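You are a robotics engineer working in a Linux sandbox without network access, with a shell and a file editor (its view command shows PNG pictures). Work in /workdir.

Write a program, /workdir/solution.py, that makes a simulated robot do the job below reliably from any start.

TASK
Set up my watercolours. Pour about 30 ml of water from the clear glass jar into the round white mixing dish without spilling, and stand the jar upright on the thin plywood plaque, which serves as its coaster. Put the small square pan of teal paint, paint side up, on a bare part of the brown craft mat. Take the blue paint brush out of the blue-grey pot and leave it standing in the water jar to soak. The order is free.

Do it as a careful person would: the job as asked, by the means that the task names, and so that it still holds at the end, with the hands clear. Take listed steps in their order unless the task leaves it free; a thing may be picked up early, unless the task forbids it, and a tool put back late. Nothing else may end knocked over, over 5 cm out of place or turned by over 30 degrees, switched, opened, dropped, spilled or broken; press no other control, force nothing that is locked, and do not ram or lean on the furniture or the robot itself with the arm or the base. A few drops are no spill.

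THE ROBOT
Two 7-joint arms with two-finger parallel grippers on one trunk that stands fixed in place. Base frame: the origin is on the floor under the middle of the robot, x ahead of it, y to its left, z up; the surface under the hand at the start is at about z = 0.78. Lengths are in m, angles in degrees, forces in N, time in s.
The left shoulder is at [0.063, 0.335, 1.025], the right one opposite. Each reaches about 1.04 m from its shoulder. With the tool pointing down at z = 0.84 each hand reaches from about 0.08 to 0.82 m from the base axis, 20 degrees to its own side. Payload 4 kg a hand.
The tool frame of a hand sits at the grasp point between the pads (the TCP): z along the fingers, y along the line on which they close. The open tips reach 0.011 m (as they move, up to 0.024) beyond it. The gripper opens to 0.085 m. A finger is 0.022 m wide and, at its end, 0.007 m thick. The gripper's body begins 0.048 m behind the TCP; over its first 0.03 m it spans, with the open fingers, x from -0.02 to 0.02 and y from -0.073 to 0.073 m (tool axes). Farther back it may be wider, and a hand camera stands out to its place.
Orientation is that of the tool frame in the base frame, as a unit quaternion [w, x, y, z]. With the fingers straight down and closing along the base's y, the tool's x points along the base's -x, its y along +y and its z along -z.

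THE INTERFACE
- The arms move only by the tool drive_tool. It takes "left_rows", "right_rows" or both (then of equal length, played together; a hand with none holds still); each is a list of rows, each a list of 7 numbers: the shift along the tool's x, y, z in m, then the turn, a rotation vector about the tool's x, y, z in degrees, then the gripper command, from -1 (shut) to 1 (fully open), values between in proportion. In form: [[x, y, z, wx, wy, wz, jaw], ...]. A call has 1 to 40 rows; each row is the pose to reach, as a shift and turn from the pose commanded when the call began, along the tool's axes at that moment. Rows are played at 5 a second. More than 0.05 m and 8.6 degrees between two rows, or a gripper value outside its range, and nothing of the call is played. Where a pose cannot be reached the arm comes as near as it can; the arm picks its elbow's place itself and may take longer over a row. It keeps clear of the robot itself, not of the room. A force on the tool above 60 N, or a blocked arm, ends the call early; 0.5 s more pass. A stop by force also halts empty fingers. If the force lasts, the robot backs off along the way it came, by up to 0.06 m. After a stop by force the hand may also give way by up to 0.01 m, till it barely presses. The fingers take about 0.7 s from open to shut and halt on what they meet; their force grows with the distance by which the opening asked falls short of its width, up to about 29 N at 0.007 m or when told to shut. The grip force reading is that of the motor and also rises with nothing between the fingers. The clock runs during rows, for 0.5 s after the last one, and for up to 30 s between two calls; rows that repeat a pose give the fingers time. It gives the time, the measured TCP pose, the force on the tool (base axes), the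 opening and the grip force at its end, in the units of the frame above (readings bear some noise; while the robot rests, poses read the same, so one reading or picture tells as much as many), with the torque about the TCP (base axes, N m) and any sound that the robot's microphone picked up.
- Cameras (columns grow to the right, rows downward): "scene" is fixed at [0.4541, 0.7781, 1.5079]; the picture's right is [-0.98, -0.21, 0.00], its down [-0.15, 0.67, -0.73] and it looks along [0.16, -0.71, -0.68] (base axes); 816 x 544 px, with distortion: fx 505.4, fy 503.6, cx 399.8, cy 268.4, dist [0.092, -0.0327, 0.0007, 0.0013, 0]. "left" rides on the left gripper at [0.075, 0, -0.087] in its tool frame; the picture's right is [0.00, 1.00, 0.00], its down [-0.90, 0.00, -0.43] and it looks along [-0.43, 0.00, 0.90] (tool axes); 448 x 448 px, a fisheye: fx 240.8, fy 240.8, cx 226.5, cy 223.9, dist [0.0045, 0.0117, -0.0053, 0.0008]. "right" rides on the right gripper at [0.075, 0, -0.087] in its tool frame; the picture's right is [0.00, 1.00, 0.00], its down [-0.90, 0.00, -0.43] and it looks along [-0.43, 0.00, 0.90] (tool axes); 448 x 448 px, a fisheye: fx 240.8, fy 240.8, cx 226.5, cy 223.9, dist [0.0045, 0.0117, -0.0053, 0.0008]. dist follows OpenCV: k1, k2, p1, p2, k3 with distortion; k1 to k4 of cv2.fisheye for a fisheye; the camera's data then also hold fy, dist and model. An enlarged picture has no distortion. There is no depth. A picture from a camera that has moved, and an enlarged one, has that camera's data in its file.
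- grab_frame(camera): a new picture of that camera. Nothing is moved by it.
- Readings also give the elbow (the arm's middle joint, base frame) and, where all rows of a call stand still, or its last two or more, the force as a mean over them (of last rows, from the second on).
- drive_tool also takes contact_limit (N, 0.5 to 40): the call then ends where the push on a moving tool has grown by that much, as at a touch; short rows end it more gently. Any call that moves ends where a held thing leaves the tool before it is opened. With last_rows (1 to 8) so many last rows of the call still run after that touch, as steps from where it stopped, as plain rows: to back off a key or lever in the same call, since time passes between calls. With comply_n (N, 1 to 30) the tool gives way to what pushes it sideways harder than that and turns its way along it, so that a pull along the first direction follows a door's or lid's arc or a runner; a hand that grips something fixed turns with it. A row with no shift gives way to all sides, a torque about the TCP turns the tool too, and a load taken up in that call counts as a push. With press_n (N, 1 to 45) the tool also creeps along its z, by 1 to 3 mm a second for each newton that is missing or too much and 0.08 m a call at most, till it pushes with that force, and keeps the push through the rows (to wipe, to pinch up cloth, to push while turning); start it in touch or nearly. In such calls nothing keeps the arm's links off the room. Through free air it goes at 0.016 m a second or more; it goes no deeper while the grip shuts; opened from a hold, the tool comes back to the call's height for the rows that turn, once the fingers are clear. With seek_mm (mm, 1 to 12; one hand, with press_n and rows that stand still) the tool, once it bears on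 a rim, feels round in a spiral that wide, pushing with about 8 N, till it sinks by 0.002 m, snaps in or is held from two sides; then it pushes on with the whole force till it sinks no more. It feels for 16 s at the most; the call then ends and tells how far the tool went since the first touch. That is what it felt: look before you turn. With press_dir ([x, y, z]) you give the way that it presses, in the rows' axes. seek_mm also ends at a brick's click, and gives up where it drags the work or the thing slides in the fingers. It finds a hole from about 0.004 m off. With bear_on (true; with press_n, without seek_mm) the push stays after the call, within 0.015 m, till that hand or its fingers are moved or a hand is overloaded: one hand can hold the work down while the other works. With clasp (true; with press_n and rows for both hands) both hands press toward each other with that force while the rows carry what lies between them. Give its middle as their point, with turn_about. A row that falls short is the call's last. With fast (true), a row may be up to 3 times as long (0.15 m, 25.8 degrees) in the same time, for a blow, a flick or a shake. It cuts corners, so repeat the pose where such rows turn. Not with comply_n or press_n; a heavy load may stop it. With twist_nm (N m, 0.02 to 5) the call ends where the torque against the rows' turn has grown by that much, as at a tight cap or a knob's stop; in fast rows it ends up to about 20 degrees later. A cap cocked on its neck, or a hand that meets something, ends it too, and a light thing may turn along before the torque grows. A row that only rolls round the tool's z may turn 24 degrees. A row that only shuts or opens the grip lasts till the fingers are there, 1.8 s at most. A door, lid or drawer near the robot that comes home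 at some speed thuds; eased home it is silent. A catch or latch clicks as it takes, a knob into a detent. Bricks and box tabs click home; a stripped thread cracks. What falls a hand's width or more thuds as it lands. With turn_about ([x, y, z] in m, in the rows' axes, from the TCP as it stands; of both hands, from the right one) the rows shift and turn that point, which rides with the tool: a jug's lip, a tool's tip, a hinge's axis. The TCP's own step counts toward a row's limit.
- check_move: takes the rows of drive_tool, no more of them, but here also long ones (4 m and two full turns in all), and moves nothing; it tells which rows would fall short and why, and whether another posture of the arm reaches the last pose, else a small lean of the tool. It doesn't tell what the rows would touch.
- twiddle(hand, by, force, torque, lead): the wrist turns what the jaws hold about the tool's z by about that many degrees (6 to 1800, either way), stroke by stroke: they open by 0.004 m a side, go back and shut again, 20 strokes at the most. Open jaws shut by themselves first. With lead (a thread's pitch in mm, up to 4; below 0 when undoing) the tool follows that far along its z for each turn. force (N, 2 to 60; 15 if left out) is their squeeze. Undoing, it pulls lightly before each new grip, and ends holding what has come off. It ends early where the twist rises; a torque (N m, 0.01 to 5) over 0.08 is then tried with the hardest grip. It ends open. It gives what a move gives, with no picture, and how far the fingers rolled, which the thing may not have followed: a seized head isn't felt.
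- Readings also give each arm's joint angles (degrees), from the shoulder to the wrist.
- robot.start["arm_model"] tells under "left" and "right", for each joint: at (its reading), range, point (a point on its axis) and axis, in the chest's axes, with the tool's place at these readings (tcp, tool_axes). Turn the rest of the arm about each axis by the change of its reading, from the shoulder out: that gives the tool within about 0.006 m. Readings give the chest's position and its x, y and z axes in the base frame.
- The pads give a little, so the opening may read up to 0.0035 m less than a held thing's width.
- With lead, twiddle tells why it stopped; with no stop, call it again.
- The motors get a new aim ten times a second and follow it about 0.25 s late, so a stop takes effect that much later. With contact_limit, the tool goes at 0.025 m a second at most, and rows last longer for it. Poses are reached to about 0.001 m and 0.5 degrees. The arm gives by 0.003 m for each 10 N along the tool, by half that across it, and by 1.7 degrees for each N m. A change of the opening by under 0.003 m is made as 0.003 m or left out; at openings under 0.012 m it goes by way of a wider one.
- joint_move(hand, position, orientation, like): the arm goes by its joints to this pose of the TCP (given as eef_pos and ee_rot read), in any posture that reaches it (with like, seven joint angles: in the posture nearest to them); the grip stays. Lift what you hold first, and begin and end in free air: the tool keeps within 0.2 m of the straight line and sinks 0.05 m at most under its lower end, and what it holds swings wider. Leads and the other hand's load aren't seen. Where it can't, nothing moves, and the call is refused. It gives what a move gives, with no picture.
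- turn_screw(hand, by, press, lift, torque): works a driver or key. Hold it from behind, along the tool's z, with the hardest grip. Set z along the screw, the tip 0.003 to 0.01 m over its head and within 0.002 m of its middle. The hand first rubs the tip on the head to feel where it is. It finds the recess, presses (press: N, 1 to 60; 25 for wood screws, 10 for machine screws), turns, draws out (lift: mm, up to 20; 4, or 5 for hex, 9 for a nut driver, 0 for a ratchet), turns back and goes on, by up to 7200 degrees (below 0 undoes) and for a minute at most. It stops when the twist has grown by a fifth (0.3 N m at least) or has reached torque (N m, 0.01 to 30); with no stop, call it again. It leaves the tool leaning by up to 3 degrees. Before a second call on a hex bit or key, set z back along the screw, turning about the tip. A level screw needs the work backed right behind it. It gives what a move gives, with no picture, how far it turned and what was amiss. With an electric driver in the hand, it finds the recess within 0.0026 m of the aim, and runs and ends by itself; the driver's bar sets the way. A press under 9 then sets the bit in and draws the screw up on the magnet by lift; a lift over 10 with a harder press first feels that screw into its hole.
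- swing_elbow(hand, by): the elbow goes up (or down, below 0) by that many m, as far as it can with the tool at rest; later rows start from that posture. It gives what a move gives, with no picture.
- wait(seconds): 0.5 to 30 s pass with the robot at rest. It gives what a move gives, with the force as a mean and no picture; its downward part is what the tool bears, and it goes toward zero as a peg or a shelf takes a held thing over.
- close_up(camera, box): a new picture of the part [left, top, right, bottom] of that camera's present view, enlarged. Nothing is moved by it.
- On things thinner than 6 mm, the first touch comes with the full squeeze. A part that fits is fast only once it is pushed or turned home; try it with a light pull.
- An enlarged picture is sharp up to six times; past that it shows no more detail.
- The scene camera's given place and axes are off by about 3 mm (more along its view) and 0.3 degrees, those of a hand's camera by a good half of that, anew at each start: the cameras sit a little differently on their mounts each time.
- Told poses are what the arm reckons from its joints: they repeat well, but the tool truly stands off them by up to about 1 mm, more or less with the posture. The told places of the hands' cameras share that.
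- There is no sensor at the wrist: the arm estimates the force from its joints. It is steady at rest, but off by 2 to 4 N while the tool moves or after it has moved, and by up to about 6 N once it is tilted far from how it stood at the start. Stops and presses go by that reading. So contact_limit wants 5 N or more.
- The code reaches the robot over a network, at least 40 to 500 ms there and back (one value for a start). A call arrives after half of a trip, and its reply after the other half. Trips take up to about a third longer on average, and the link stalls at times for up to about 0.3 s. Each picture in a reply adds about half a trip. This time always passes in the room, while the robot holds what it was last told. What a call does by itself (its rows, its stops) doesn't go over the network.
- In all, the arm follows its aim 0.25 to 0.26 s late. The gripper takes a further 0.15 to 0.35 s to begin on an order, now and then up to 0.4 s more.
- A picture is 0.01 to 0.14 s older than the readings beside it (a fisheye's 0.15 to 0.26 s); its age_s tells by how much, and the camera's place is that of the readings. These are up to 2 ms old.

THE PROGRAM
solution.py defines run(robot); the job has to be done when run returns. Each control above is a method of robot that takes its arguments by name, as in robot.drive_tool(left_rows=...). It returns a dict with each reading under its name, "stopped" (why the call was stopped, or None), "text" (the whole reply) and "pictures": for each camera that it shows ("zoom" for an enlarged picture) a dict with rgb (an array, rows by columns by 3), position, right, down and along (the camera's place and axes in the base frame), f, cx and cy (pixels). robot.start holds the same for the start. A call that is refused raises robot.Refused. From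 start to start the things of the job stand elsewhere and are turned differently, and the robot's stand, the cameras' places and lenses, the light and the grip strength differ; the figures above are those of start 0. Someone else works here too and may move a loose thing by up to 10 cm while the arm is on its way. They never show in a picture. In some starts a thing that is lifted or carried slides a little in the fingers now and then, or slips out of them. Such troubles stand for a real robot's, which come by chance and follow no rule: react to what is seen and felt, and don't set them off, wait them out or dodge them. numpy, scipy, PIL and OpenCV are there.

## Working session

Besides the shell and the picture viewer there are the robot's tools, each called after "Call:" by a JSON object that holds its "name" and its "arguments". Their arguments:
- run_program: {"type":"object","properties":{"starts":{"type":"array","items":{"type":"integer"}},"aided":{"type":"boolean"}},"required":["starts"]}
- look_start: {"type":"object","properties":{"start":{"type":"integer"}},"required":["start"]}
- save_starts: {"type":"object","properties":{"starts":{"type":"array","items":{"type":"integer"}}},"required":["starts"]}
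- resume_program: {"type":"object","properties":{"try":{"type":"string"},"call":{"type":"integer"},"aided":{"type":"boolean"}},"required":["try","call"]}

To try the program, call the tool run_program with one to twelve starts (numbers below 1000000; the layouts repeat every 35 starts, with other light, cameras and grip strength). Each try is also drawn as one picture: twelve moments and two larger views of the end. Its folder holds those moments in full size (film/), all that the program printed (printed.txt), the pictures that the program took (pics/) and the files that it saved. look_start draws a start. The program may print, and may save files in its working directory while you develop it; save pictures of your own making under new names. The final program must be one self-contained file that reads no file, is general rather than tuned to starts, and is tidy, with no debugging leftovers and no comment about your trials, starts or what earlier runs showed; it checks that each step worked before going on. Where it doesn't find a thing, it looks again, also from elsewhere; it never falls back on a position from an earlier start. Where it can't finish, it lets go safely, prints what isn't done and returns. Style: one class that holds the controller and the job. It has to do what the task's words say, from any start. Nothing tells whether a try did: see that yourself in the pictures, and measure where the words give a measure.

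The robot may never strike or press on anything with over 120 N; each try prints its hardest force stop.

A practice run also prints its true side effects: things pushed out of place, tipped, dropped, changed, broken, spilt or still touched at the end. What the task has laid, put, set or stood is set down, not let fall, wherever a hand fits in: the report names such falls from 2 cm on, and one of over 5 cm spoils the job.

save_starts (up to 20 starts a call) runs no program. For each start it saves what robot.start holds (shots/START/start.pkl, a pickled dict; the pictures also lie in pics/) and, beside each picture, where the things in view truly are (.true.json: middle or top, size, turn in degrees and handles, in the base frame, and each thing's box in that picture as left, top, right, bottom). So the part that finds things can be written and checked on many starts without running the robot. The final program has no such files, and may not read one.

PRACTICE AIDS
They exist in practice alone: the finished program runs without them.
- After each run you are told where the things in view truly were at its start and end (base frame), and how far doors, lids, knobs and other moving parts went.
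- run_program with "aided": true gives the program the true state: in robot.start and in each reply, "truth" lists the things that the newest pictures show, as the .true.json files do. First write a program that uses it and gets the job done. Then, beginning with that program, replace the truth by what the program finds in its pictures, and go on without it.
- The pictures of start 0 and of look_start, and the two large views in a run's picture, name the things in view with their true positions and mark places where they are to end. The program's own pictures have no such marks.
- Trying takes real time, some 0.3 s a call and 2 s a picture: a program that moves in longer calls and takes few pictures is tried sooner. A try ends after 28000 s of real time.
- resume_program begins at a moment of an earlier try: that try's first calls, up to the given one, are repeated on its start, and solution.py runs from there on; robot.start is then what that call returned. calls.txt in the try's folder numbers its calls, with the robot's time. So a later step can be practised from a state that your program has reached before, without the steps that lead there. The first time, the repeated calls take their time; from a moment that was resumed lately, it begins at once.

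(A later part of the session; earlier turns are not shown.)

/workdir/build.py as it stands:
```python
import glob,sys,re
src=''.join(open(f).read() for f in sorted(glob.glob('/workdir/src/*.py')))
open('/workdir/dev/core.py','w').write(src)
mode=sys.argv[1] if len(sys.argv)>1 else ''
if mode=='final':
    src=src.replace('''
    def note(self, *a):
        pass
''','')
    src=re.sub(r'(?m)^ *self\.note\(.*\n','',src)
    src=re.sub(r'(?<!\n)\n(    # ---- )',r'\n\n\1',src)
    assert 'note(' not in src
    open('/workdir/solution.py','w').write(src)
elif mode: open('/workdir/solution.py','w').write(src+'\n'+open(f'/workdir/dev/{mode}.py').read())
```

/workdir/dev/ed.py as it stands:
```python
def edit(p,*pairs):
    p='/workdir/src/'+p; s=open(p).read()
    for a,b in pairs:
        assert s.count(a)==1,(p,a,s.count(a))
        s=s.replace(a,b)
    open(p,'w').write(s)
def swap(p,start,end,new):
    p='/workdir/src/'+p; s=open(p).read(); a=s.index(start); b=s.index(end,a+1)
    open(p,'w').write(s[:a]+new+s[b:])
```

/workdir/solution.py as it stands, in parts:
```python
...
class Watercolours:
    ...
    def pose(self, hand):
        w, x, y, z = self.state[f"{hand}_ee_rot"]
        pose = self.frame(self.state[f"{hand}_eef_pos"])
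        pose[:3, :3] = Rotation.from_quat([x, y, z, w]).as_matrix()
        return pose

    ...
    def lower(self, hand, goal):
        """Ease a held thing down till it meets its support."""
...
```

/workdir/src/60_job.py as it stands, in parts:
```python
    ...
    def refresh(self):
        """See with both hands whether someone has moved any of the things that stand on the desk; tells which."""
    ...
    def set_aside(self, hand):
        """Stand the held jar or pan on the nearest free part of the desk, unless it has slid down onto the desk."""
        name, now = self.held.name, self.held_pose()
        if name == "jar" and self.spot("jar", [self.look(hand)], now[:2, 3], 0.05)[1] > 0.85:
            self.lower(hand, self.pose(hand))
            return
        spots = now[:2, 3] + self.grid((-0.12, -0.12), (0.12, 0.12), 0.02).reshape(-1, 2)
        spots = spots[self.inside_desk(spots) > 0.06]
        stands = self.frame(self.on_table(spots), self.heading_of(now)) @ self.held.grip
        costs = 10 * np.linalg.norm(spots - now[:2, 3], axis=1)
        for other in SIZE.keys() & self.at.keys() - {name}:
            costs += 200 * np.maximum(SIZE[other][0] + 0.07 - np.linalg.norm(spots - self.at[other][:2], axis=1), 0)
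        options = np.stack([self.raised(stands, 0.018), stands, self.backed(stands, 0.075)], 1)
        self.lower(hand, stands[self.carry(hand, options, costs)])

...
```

```bash
cd /workdir && cat src/30_geom.py src/40_find.py
```

```text
    # ---- geometry ----

    @staticmethod
    def unit(vector):
        return vector / (np.linalg.norm(vector, axis=-1, keepdims=True) + 1e-12)

    @staticmethod
    def frame(position=(0.0, 0.0, 0.0), heading=0.0, tilt=0.0):
        """Poses whose x points along `heading` and whose z leans that way by `tilt` degrees."""
        position = np.asarray(position, float)
        a, t, _ = np.broadcast_arrays(np.radians(heading), np.radians(tilt), position[..., 0])
        pose = np.zeros(a.shape + (4, 4))
        pose[..., :3, 0] = np.stack([np.cos(a) * np.cos(t), np.sin(a) * np.cos(t), -np.sin(t)], -1)
        pose[..., :3, 1] = np.stack([-np.sin(a), np.cos(a), 0 * a], -1)
        pose[..., :3, 2] = np.stack([np.cos(a) * np.sin(t), np.sin(a) * np.sin(t), np.cos(t)], -1)
        pose[..., :3, 3], pose[..., 3, 3] = position, 1.0
        return pose

    def tool(self, position, heading=0.0, lean=0.0):
        """Tool poses with the fingers `lean` degrees off straight down, toward `heading`, camera on top."""
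        return self.frame(position, heading, -lean) @ np.diag([1.0, -1.0, -1.0, 1.0])

    @staticmethod
    def apply(pose, points):
        return np.asarray(points) @ pose[:3, :3].T + pose[:3, 3]

    def raised(self, pose, height):
        return self.frame(np.multiply.outer(height, UP)) @ pose

    def backed(self, pose, distance):
        return pose @ self.frame(-distance * UP)

    @staticmethod
    def near(pose, other, distance, degrees):
        turn = Rotation.from_matrix(pose[:3, :3].T @ other[:3, :3]).magnitude()
        return np.linalg.norm(pose[:3, 3] - other[:3, 3]) < distance and np.degrees(turn) < degrees

    @staticmethod
    def heading_of(pose):
        return np.degrees(np.arctan2(pose[1, 0], pose[0, 0]))

    @staticmethod
    def tilt_of(pose):
        return np.degrees(np.arccos(np.clip(pose[2, 2], -1, 1)))

    @staticmethod
    def grid(low, high, step):
        return np.stack(np.meshgrid(*(np.arange(a, b + 1e-9, step) for a, b in zip(low, high)), indexing="ij"), -1)

    @staticmethod
    def on_table(xy, height=0.0):
        xy = np.asarray(xy, float)[..., :2]
        return np.concatenate([xy, np.full(xy.shape[:-1] + (1,), TABLE + height)], -1)

    @staticmethod
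    def contour(half_length, half_width, corner, height, count=96):
        """Evenly spaced points, anticlockwise, of a rounded rectangle or a circle."""
        angle = (np.arange(720) + 0.5) * np.pi / 360
        ray = np.stack([np.cos(angle), np.sin(angle)], 1)
        line = np.sign(ray) * [half_length - corner, half_width - corner] + corner * ray
        line = np.vstack([line, line[:1]])
        run = np.r_[0, np.cumsum(np.linalg.norm(np.diff(line, axis=0), axis=1))]
        at = np.arange(count) * run[-1] / count
        return np.stack([np.interp(at, run, line[:, 0]), np.interp(at, run, line[:, 1]), np.full(count, height)], 1)

    # ---- pictures ----

    @staticmethod
    def project(view, points):
        offset = np.asarray(points) - view["position"]
        x, y, z = (offset @ view[axis] for axis in ("right", "down", "along"))
        if view.get("model") == "fisheye":
            radius = np.hypot(x, y) + 1e-12
            angle = np.arctan2(radius, z)
            scale = angle * np.polyval([*view["dist"][::-1], 1.0], angle ** 2) / radius
            scale = np.where(angle < 1.1, scale, 1e3)
        else:
            scale = 1.0 / np.maximum(z, 1e-3)
        return np.stack([view["cx"] + view["f"] * x * scale, view["cy"] + view.get("fy", view["f"]) * y * scale], -1)

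    def sample(self, view, colour, points):
        """A colour of the picture where the points appear in it; NaN outside of it."""
        image = np.log(view["rgb"].astype(np.float32) + 8) @ np.float32(colour)
        pixels = self.project(view, points)
        return ndimage.map_coordinates(image, [pixels[..., 1], pixels[..., 0]], order=1, cval=np.nan)

    def tint(self, view, colour, points):
        """That colour less the desk top's."""
        return self.sample(view, colour, points) - view["desk"] @ colour
    # ---- finding things ----

    def outline_score(self, view, cells, outline, turns):
        """For each turn and cell, how clearly the outline shows around it (1 at most), and the cells in view."""
        *shape, colour, contrast = outline
        step = cells[1, 0, 0] - cells[0, 0, 0]
        plane = self.on_table(cells, shape[3])
        top = self.tint(view, colour, plane)
        seen = np.isfinite(top)
        if sum(colour) == 0:
            top = np.clip(top, 0.5 * contrast, 4 * contrast)
        else:
            top[self.tint(view, GREEN, plane) < GRIPPER_DARK] = np.nan
        field = -3.0 * np.stack([ndimage.gaussian_filter(top, 1.2, order=order) for order in ((1, 0), (0, 1))])
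        field = np.nan_to_num(field / np.hypot(np.linalg.norm(field, axis=0), contrast))
        points = self.contour(*shape)[:, :2]
        half = int(np.hypot(*shape[:2]) / step) + 2
        score = np.zeros((len(turns),) + top.shape, np.float32)
        for total, turn in zip(score, turns):
            line = points @ self.frame(heading=turn)[:2, :2].T
            along = self.unit(np.roll(line, -1, 0) - np.roll(line, 1, 0))
            for layer, weight in zip(field, [along[:, 1], -along[:, 0]]):
                kernel = np.zeros((2 * half + 1,) * 2)
                np.add.at(kernel, tuple(np.round(line / step).astype(int).T + half), weight / len(line))
                total += cv2.filter2D(layer, -1, kernel, borderType=cv2.BORDER_CONSTANT)
        return score, seen

    def rim_score(self, view, cells):
        """The same for the clear jar, whose rim shows as a thin light ring."""
        *shape, colour, contrast = OUTLINE["jar"]
        step, plane = cells[1, 0, 0] - cells[0, 0, 0], self.on_table(cells, RIM_HEIGHT)
        top = self.tint(view, colour, plane).astype(np.float32)
        seen, score = np.isfinite(top), 0.0
        for point in self.contour(*shape, count=40)[:, 1::-1]:
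            inner, ring, outer = (cv2.warpAffine(top, np.column_stack([np.eye(2), -scale * point / step]),
                                                 top.shape[::-1], borderValue=np.nan) for scale in (0.875, 1.0, 1.125))
            score = score + np.clip(np.nan_to_num(ring - np.maximum(inner, outer)) / contrast, 0, 1) / 40
        return score[None], seen

    def mistakable(self, name, view, cells):
        """The cells where the dish's rim could be taken for the jar's, or the held jar's for the dish's."""
        if name == "jar" and "dish" in self.at:
            rim, angle = self.on_table(self.at["dish"], SIZE["dish"][1]), 0.04
        elif name == "dish" and self.held and self.held.name == "jar":
            rim, angle = self.apply(self.held_pose(), RIM_HEIGHT * UP), 0.08
        else:
            return False
        rays = self.unit(self.on_table(cells, SIZE[name][1]) - view["position"])
        return rays @ self.unit(rim - view["position"]) > np.cos(angle)

    def spot(self, name, views, near=None, span=0.13):
        """The best match for a thing, near a place or anywhere on the desk: (x, y, turn) and its score."""
        margin = span + np.hypot(*OUTLINE[name][:2]) + 0.015
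        low, high = (DESK_LOW, DESK_HIGH) if near is None else (near[:2] - margin, near[:2] + margin)
        cells = self.grid(low, high, 0.006 if name == "mat" else 0.002)
        turns = {"pan": np.arange(0, 90, 6.0), "plaque": np.arange(0, 180, 4.0),
                 "mat": np.arange(0, 180, 2.0), "brush": np.arange(0, 180, 3.0)}.get(name, [0.0])
        total, weights, slack = 0.0, 0.0, 7 if name == "jar" else 3
        for view in views:
            score, seen = (self.rim_score(view, cells) if name == "jar"
                           else self.outline_score(view, cells, OUTLINE[name], turns))
            seen[self.mistakable(name, view, cells)] = False
            weight = seen / np.linalg.norm(self.on_table(cells) - view["position"], axis=-1) ** 4
            total = total + weight * (score + 2 * ndimage.maximum_filter(score, (1, slack, slack))) / 3
            weights = weights + weight
        score = total / (weights + 1e-9) * (self.inside_desk(cells) > 0.01)
        if near is not None:
            score[:, np.linalg.norm(cells - near[:2], axis=-1) > span] = 0
        best = np.unravel_index(score.argmax(), score.shape)
        return np.array([*cells[best[1:]], turns[best[0]]]), score[best]

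    def sight(self, name, views):
        """Where some pictures show a thing that has to be near its last place, and how far from that it is."""
        place, score = self.spot(name, views, self.at[name])
        self.note("near", name, place, score)
        moved = np.linalg.norm(place[:2] - self.at[name][:2])
        if score < GOOD_MATCH[name] * (0.75 if moved < 0.02 else 1.0):
            raise RuntimeError(f"the {name} is not where it was")
        return place, moved

    def edge_strength(self, view, points, colour, half_width, reach):
        """Across a closed curve: its outward normals, offsets along them, and how well each offset shows an
        edge where the colour falls off or, given a half width, a line of that colour."""
        along = self.unit(np.roll(points, -1, 0) - np.roll(points, 1, 0))
        normals = self.unit(np.cross(along, view["position"] - points))
        step = np.linalg.norm(points.mean(0) - view["position"]) / view["f"] / 2
        shift = int(round(half_width / step))
        margin, count = shift + 8, int(reach / step) + 1
        offsets = np.arange(-count - margin, count + margin + 1) * step
        strips = points + np.multiply.outer([-4 * step, 0, 4 * step], along)
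        profile = self.sample(view, colour, strips[:, :, None] + offsets[:, None] * normals[:, None]).mean(0)
        fall = np.nan_to_num(-6.0 * ndimage.gaussian_filter1d(profile, 2.4, order=1))
        if shift:
            outer, inner = np.roll(fall, -shift, 1), -np.roll(fall, shift, 1)
            fall = 1.3 * np.minimum(outer, inner) + 0.1 * (outer + inner)
        return normals, offsets[margin:-margin], fall[:, margin:-margin]

    def fit(self, view, curves, looks, guess, leeway, reaches=(0.004, 0.002, 0.001, 0.0007)):
        """Move the parameters of some curves onto the picture's edges; gives them and each curve's share that fits."""
        guess = np.array(guess, float)
        value = guess.copy()
        for reach in reaches:
            normals, found, trust = [], [], []
            for points, (colour, half_width) in zip(curves(value), looks):
                normal, offsets, strength = self.edge_strength(view, points, colour, half_width, reach)
                peak = strength.max(1, keepdims=True)
                cap = np.maximum(strength - peak + 0.15 * np.abs(peak), 0) + 1e-12
                cap *= np.abs(np.arange(len(offsets)) - strength.argmax(1)[:, None]) <= 3
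                normals.append(normal)
                found.append(cap @ offsets / cap.sum(1))
                trust.append(np.clip(peak[:, 0] / 0.04 - 1, 0, 1))
            normals, found, trust = np.vstack(normals), np.hstack(found), np.hstack(trust)
            now = np.vstack(curves(value))
            slope = np.stack([((np.vstack(curves(value + 1e-3 * nudge)) - now) * normals).sum(1) * 1e3
                              for nudge in np.diag(leeway)], 1)
            change, prior = np.zeros(len(value)), 0.0007 ** 2
            for scale in np.geomspace(reach, reach / 3, 6):
                weight = trust / (1 + ((found - slope @ change) / scale) ** 2) ** 2
                change = np.linalg.solve(slope.T @ (slope * weight[:, None]) + prior * np.eye(len(value)),
                                         slope.T @ (weight * found) + prior * (guess - value) / leeway)
            value += change * leeway
        fits = trust * (np.abs(found - slope @ change) < 0.7 * reaches[-1])
        return value, fits.reshape(len(looks), -1).mean(1)

    def locate(self, name, hand):
        """Look for a flat thing around its last place with one hand's camera and fit its outline."""
        view = self.look(hand)
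        place, moved = self.sight(name, [view])
        *shape, colour, _ = OUTLINE[name]
        outline = self.contour(*shape)
        place, (share,) = self.fit(view, lambda v: [self.apply(self.frame(self.on_table(v), v[2]), outline)],
                                   [(colour, 0.0)], place, np.array([0.004, 0.004, 5.0]), (0.004, 0.003, 0.002))
        self.note("locate", name, place, share)
        if share < 0.5:
            raise RuntimeError(f"the {name} doesn't show clearly")
        self.at[name] = place
        return moved

    def gauge_jar(self, hand, guess, standing=False, level=False):
        """Fit the jar's rim in a close picture; gives its pose and, if its level is wanted and shows, its ml."""
        view = self.zoom(hand, self.apply(guess, 0.07 * UP), 0.066)
        rim, water = self.contour(*[RIM_RADIUS] * 3, 0.0), self.contour(*[BORE] * 3, 0.0)
        looks = [(LIGHT, RIM_HALF_WIDTH), (WATER, 0.0)]
        top = self.apply(guess, RIM_HEIGHT * UP)

        def mouth(value):
            pose = self.frame(top + value[:3])
            pose[:3, :3] = guess[:3, :3] @ Rotation.from_rotvec([value[3], value[4], 0]).as_matrix()
            return pose

        def curves(value):
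            pose = mouth(value)
            return [self.apply(pose, rim), self.apply(pose, -value[5] * UP) + water]

        def water_score(value):
            strength = self.edge_strength(view, curves(value)[1], WATER, 0.0, 0.0008)[2]
            return np.clip(strength.max(1), 0, 0.25).mean()

        play = 0.002 if standing else 0.1
        leeway = np.array([0.01, 0.01, 0.003 if standing else 0.01, play / 3, play, 0.02])
        fits = [self.fit(view, lambda v: curves(v)[:1], looks[:1], np.zeros(6), leeway, (*wide, 0.004, 0.002, 0.001))
                for wide in ((), (0.012, 0.008))]
        value, (share,) = max(fits, key=lambda found: found[1][0])
        if share < 0.45 or np.abs(value[3:5]).max() > 0.35:
            raise RuntimeError("the jar doesn't show clearly")
        content = None
        if level:
            filled = max((value + [0, 0, 0, 0, pitch, depth] for depth in np.arange(0.025, 0.082, 0.0015)
                          for pitch in np.arange(-0.05, 0.051, 0.025)), key=water_score)
            filled, shares = self.fit(view, curves, looks, filled, leeway, (0.002, 0.0015, 0.001, 0.0007))
            self.note("shares", shares)
            if shares.min() > 0.4:
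                value, content = filled, (RIM_HEIGHT - FLOOR - filled[5]) * ML_PER_M
        self.note("gauge", standing, self.backed(mouth(value), RIM_HEIGHT), content or 0, np.array([share]), value)
        return self.backed(mouth(value), RIM_HEIGHT), content

    def brush_score(self, view, poses):
        """For each pose, the share of the blue handle that shows there, less what shows beyond its ends."""
        handle = np.linspace(BRUSH_FERRULE + 0.006, BRUSH_LENGTH - 0.003, 16)
        along = np.r_[BRUSH_FERRULE - 0.006, handle, BRUSH_LENGTH + 0.005]
        weights = np.r_[-2.0, 2.0, np.ones(14), 3.0, -3.0] / 19
        radius = np.interp(along, [0.05, 0.075, 0.2], [0.005, 0.007, 0.0037])[:, None]
        centres = poses[:, None, :3, 3] + along[:, None] * poses[:, None, :3, 2]
        rays = centres - view["position"]
        across = self.unit(np.cross(poses[:, None, :3, 2], rays))
        clear = radius + 0.002 + 1.5 * np.linalg.norm(rays, axis=-1, keepdims=True) / view["f"]
        points = np.stack([centres + offset * across for offset in (radius / 2, -radius / 2, clear, -clear)])
        blue = np.clip(np.nan_to_num(self.tint(view, BLUE, points)), 0.15, 0.7)
        contrast = 0.75 * (blue[:2].min(0) - blue[2:].max(0)) + 0.25 * (blue[:2].mean(0) - blue[2:].mean(0))
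        return np.clip(contrast / 0.25, 0, 1) @ weights

    def fit_brush(self, views, guesses, leeway, about=None):
        """Vary some guesses at the brush's pose, in the axes `about`, to fit the pictures; gives it and its score.

        The first picture counts as true; a second camera may be a little off from it."""
        random = np.random.default_rng(0)
        guesses = np.reshape(guesses, (-1, 4, 4))
        middle = self.apply(guesses.mean(0), BRUSH_LENGTH / 2 * UP)
        views = [view for view in views if np.isfinite(self.sample(view, BLUE, middle[None])).all()] or views
        source, value = np.arange(5000) % len(guesses), np.zeros((5000, 9))
        for scale in np.geomspace(1.0, 0.1, 9):
            value = value + scale * random.standard_normal(value.shape)
            moves = self.frame(value[:, :3] * leeway[:3])
            moves[:, :3, :3] = Rotation.from_rotvec(value[:, 3:6] * leeway[3:], degrees=True).as_matrix()
            pivots = self.backed(guesses[source], -BRUSH_LENGTH / 2) if about is None else about
            poses = pivots @ moves @ np.linalg.inv(pivots) @ guesses[source]
            scores = np.mean([self.brush_score(view, self.frame(slack * value[:, 6:]) @ poses)
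                              for view, slack in zip(views, (0.0, 0.005))], 0)
            best = np.argsort(0.01 * (value ** 2).sum(1) - scores)[:100]
            source, value = np.repeat(source[best], 50), np.repeat(value[best], 50, 0)
        return poses[best[0]], scores[best[0]]

    def sight_brush(self, views, vessel):
        """The brush's pose in a vessel or, with none, lying on the desk, and how well it shows there."""
        if vessel:
            aside, height, tilt = BRUSH_REST[vessel]
            guesses = (self.frame(self.on_table(self.at[vessel]), np.arange(0, 360, 10.0))
                       @ self.frame((-aside, 0.0, height), 0.0, tilt))
            leeway = (0.003, 0.003, 0.003, 3.0, 1.5, 0.0)
        else:
            place = self.at["brush"]
            guesses = self.backed(self.frame(self.on_table(place, 0.006), place[2] + np.array([0, 180]), 90.0),
                                  (BRUSH_LENGTH + BRUSH_FERRULE) / 2)
            leeway = (0.002, 0.004, 0.006, 3.0, 1.5, 0.0)
        pose, score = self.fit_brush(views, guesses, leeway)
        self.note("brush", vessel, pose, score)
        return pose, score

    def find_brush(self, views):
        """Look for the brush in the pot and in the jar, and failing that all over the desk."""
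        sightings = {}
        for vessel in self.seen & BRUSH_REST.keys():
            close = [self.zoom(hand, self.on_table(self.at[vessel], 0.13), 0.13) for hand in HANDS]
            sightings[vessel] = self.sight_brush(close, vessel)
        if not any(score > GOOD_MATCH["brush"] for _, score in sightings.values()):
            self.at["brush"], _ = self.spot("brush", views, self.at.get("brush", self.at.get("pot")), 0.26)
            close = [self.zoom(hand, self.on_table(self.at["brush"]), 0.13) for hand in HANDS]
            sightings[None] = self.sight_brush(close, None)
        vessel = max(sightings, key=lambda vessel: sightings[vessel][1])
        if sightings[vessel][1] > GOOD_MATCH["brush"]:
            self.brush, self.brush_in = sightings[vessel][0], vessel
            self.seen.add("brush")

    def surfaces(self, view, cells):
        """Which cells show the plain desk top, which are as light as it, and which are of the mat's brown."""
        red, yellow, light = (ndimage.gaussian_filter(self.tint(view, colour, self.on_table(cells)), 0.8)
                              for colour in (RED, YELLOW, GREEN))
        plain = (np.abs(red) < 0.07) & (np.abs(yellow) < 0.08) & (light > -0.6)
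        return plain, light > -0.45, (yellow > 0.09) & (red > 0.04)

    def find_edges(self, views):
        """Find the desk's near edge and its two sides, where its plain top ends."""
        cells = self.grid(DESK_LOW, DESK_HIGH, CHART_STEP)
        xs, ys = cells[:, 0, 0], cells[0, :, 1]
        plain = np.any([self.surfaces(view, cells)[0] for view in views], 0)
        near = xs[np.argmax(plain[:, np.abs(ys) < 0.5].mean(1) > 0.55)]
        off = ys[plain[(xs > near) & (xs < near + 0.25)].mean(0) < 0.4]
        self.desk_low = np.array([near, off[off < -0.5].max(initial=DESK_LOW[1])])
        self.desk_high = np.array([DESK_HIGH[0], off[off > 0.55].min(initial=DESK_HIGH[1])])

    def inside_desk(self, xy):
        """How far places are from the desk's edges; below 0 beyond them."""
        return np.minimum(xy - self.desk_low, self.desk_high - xy).min(-1)

    def map_desk(self, views):
        """Chart how much bare mat has been seen around each place, and the room left by things that stand about."""
        cells = self.grid(DESK_LOW, DESK_HIGH, CHART_STEP)
        mat = self.at.get("mat", np.zeros(3))
        outside_mat = np.max(np.abs((cells - mat[:2]) @ self.frame(heading=mat[2])[:2, :2]) - OUTLINE["mat"][:2], -1)
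        known = cells[..., 0] < self.desk_low[0] + 0.02
        for name in SIZE.keys() & self.seen:
            known |= np.linalg.norm(cells - self.at[name][:2], axis=-1) < SIZE[name][0] + 0.022
        if "brush" in self.seen and self.brush_in is None:
            known |= self.off_brush(self.on_table(cells)) < 0.022
        flats, bare, nearest = [], False, np.inf
        for view in views:
            plain, light, brown = self.surfaces(view, cells)
            flats.append(ndimage.binary_erosion(plain | (outside_mat < 0.02) & light, iterations=2, border_value=1))
            distance = np.linalg.norm(self.on_table(cells) - view["position"], axis=-1) + np.where(light, 0, 1)
            bare = np.where(distance < nearest, brown & (outside_mat < -0.005), bare)
            nearest = np.minimum(nearest, distance)
        bare_around = ndimage.distance_transform_edt(ndimage.median_filter(bare, 3)) * CHART_STEP
        self.bare_mat = np.maximum(self.bare_mat, bare_around)
        posts, solid, layers = cells[::3, ::3], (~np.any(flats, 0) & ~known)[::3, ::3], []
        for level in np.arange(0.0, 0.42, 3 * CHART_STEP):
            for view, flat in zip(views, flats):
                eye = view["position"]
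                behind = eye[:2] + (posts - eye[:2]) / max(1 - level / (eye[2] - TABLE), 0.1)
                solid = solid & (self.read_chart(flat, behind) < 0.5) & (level < TALLEST)
            layers.append(solid)
        self.room = ndimage.distance_transform_edt(~np.dstack(layers)) * 3 * CHART_STEP - 0.008

    @staticmethod
    def read_chart(chart, xy):
        index = np.moveaxis((xy[..., :2] - DESK_LOW) / CHART_STEP, -1, 0)
        return ndimage.map_coordinates(chart.astype(float), index, order=1)

    def survey(self):
        """Look over the desk with both hands, from further places while something is missing.

        A thing is looked for around its last place, and all over the desk only if that isn't known."""
        views, self.seen = [], set()
        for x, y, lean in ((0.42, 0.20, 15.0), (0.52, 0.13, 10.0), (0.40, 0.40, 22.0)):
            for hand in sorted(HANDS, key=lambda hand: self.pose(hand)[2, 3]):
                self.jump(hand, self.tool((x, y * SIDE[hand], TABLE + 0.38), 0.0, lean))
            views += [self.look(hand) for hand in HANDS]
            self.find_edges(views)
            for name in sorted(OUTLINE.keys() - self.seen - {"brush"}):
                place, score = self.spot(name, views[-2:], self.at.get(name))
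                self.note("survey", name, place, score)
                covered = name == "plaque" and self.is_at("jar", place, 0.06)
                if score > (COVERED_MATCH if covered else GOOD_MATCH[name]):
                    self.at[name] = place
                    self.seen.add(name)
            if "brush" not in self.seen:
                self.find_brush(views[-2:])
            if self.seen == OUTLINE.keys():
                break
        self.at = {name: place for name, place in self.at.items() if name in self.seen}
        self.map_desk(views)

    def is_at(self, name, place, distance):
        """Whether the last survey has seen a thing within some distance of a place."""
        return name in self.seen and place is not None and np.linalg.norm(self.at[name][:2] - place[:2]) < distance

    def note(self, *a):
        pass
```

```bash
cd /workdir && cat > /tmp/e.py <<'E'
import sys; sys.path.insert(0,'/workdir/dev')
from ed import edit
edit('60_job.py',("""            self.lower(hand, self.pose(hand))
            return
        spots =""","""            self.lower(hand, self.pose(hand))
            return
        self.refresh()
        spots ="""))
E
python3 /tmp/e.py && python3 build.py final && diff /tmp/final_029.py solution.py; awk 'length>120' solution.py | wc -l; python3 -m pyflakes solution.py 2>&1 | head; python3 -c "import ast;ast.parse(open('solution.py').read())"; grep -n "open(\|note(\|truth\|pickle\|Spy" solution.py; wc -l solution.py; cp solution.py /tmp/final_031.py
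```

```text
89a90
>         self.mishaps = RuntimeError, ValueError, robot.Refused
763,765c764,768
<             place, score = max((self.spot(name, [view], self.at[name]) for view in views), key=lambda found: found[1])
<             shift = place[:2] - self.at[name][:2]
<             if score > GOOD_MATCH[name] + 0.1 and np.linalg.norm(shift) > 0.012:
---
>             sightings = [(*self.spot(name, [view], self.at[name]), view["position"]) for view in views]
>             place, score, eye = max(sightings, key=lambda sighting: sighting[1])
>             shift, ray = place[:2] - self.at[name][:2], eye - self.on_table(place)
>             doubt = 0.009 + 0.005 * (ray @ ray) / ray[2]
>             if score > GOOD_MATCH[name] + 0.1 and np.linalg.norm(shift) > doubt:
803a807
>         self.refresh()
824c828
<         except (RuntimeError, self.robot.Refused):
---
>         except self.mishaps:
1140c1144
<         for _ in range(24):
---
>         for _ in range(32):
1144c1148
<                 due = [(needs - self.seen, step) for _, needs, step in self.open_steps() if tries[step] < 6]
---
>                 due = [(needs - self.seen, step) for _, needs, step in self.open_steps() if tries[step] < 9]
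1148c1152
<                 tries[step] += 3 if missing else 1
---
>                 tries[step] += 4 if missing else 1
1153c1157
<             except (RuntimeError, self.robot.Refused) as trouble:
---
>             except self.mishaps as trouble:
0
python3.13: No module named pyflakes
1164 solution.py
```

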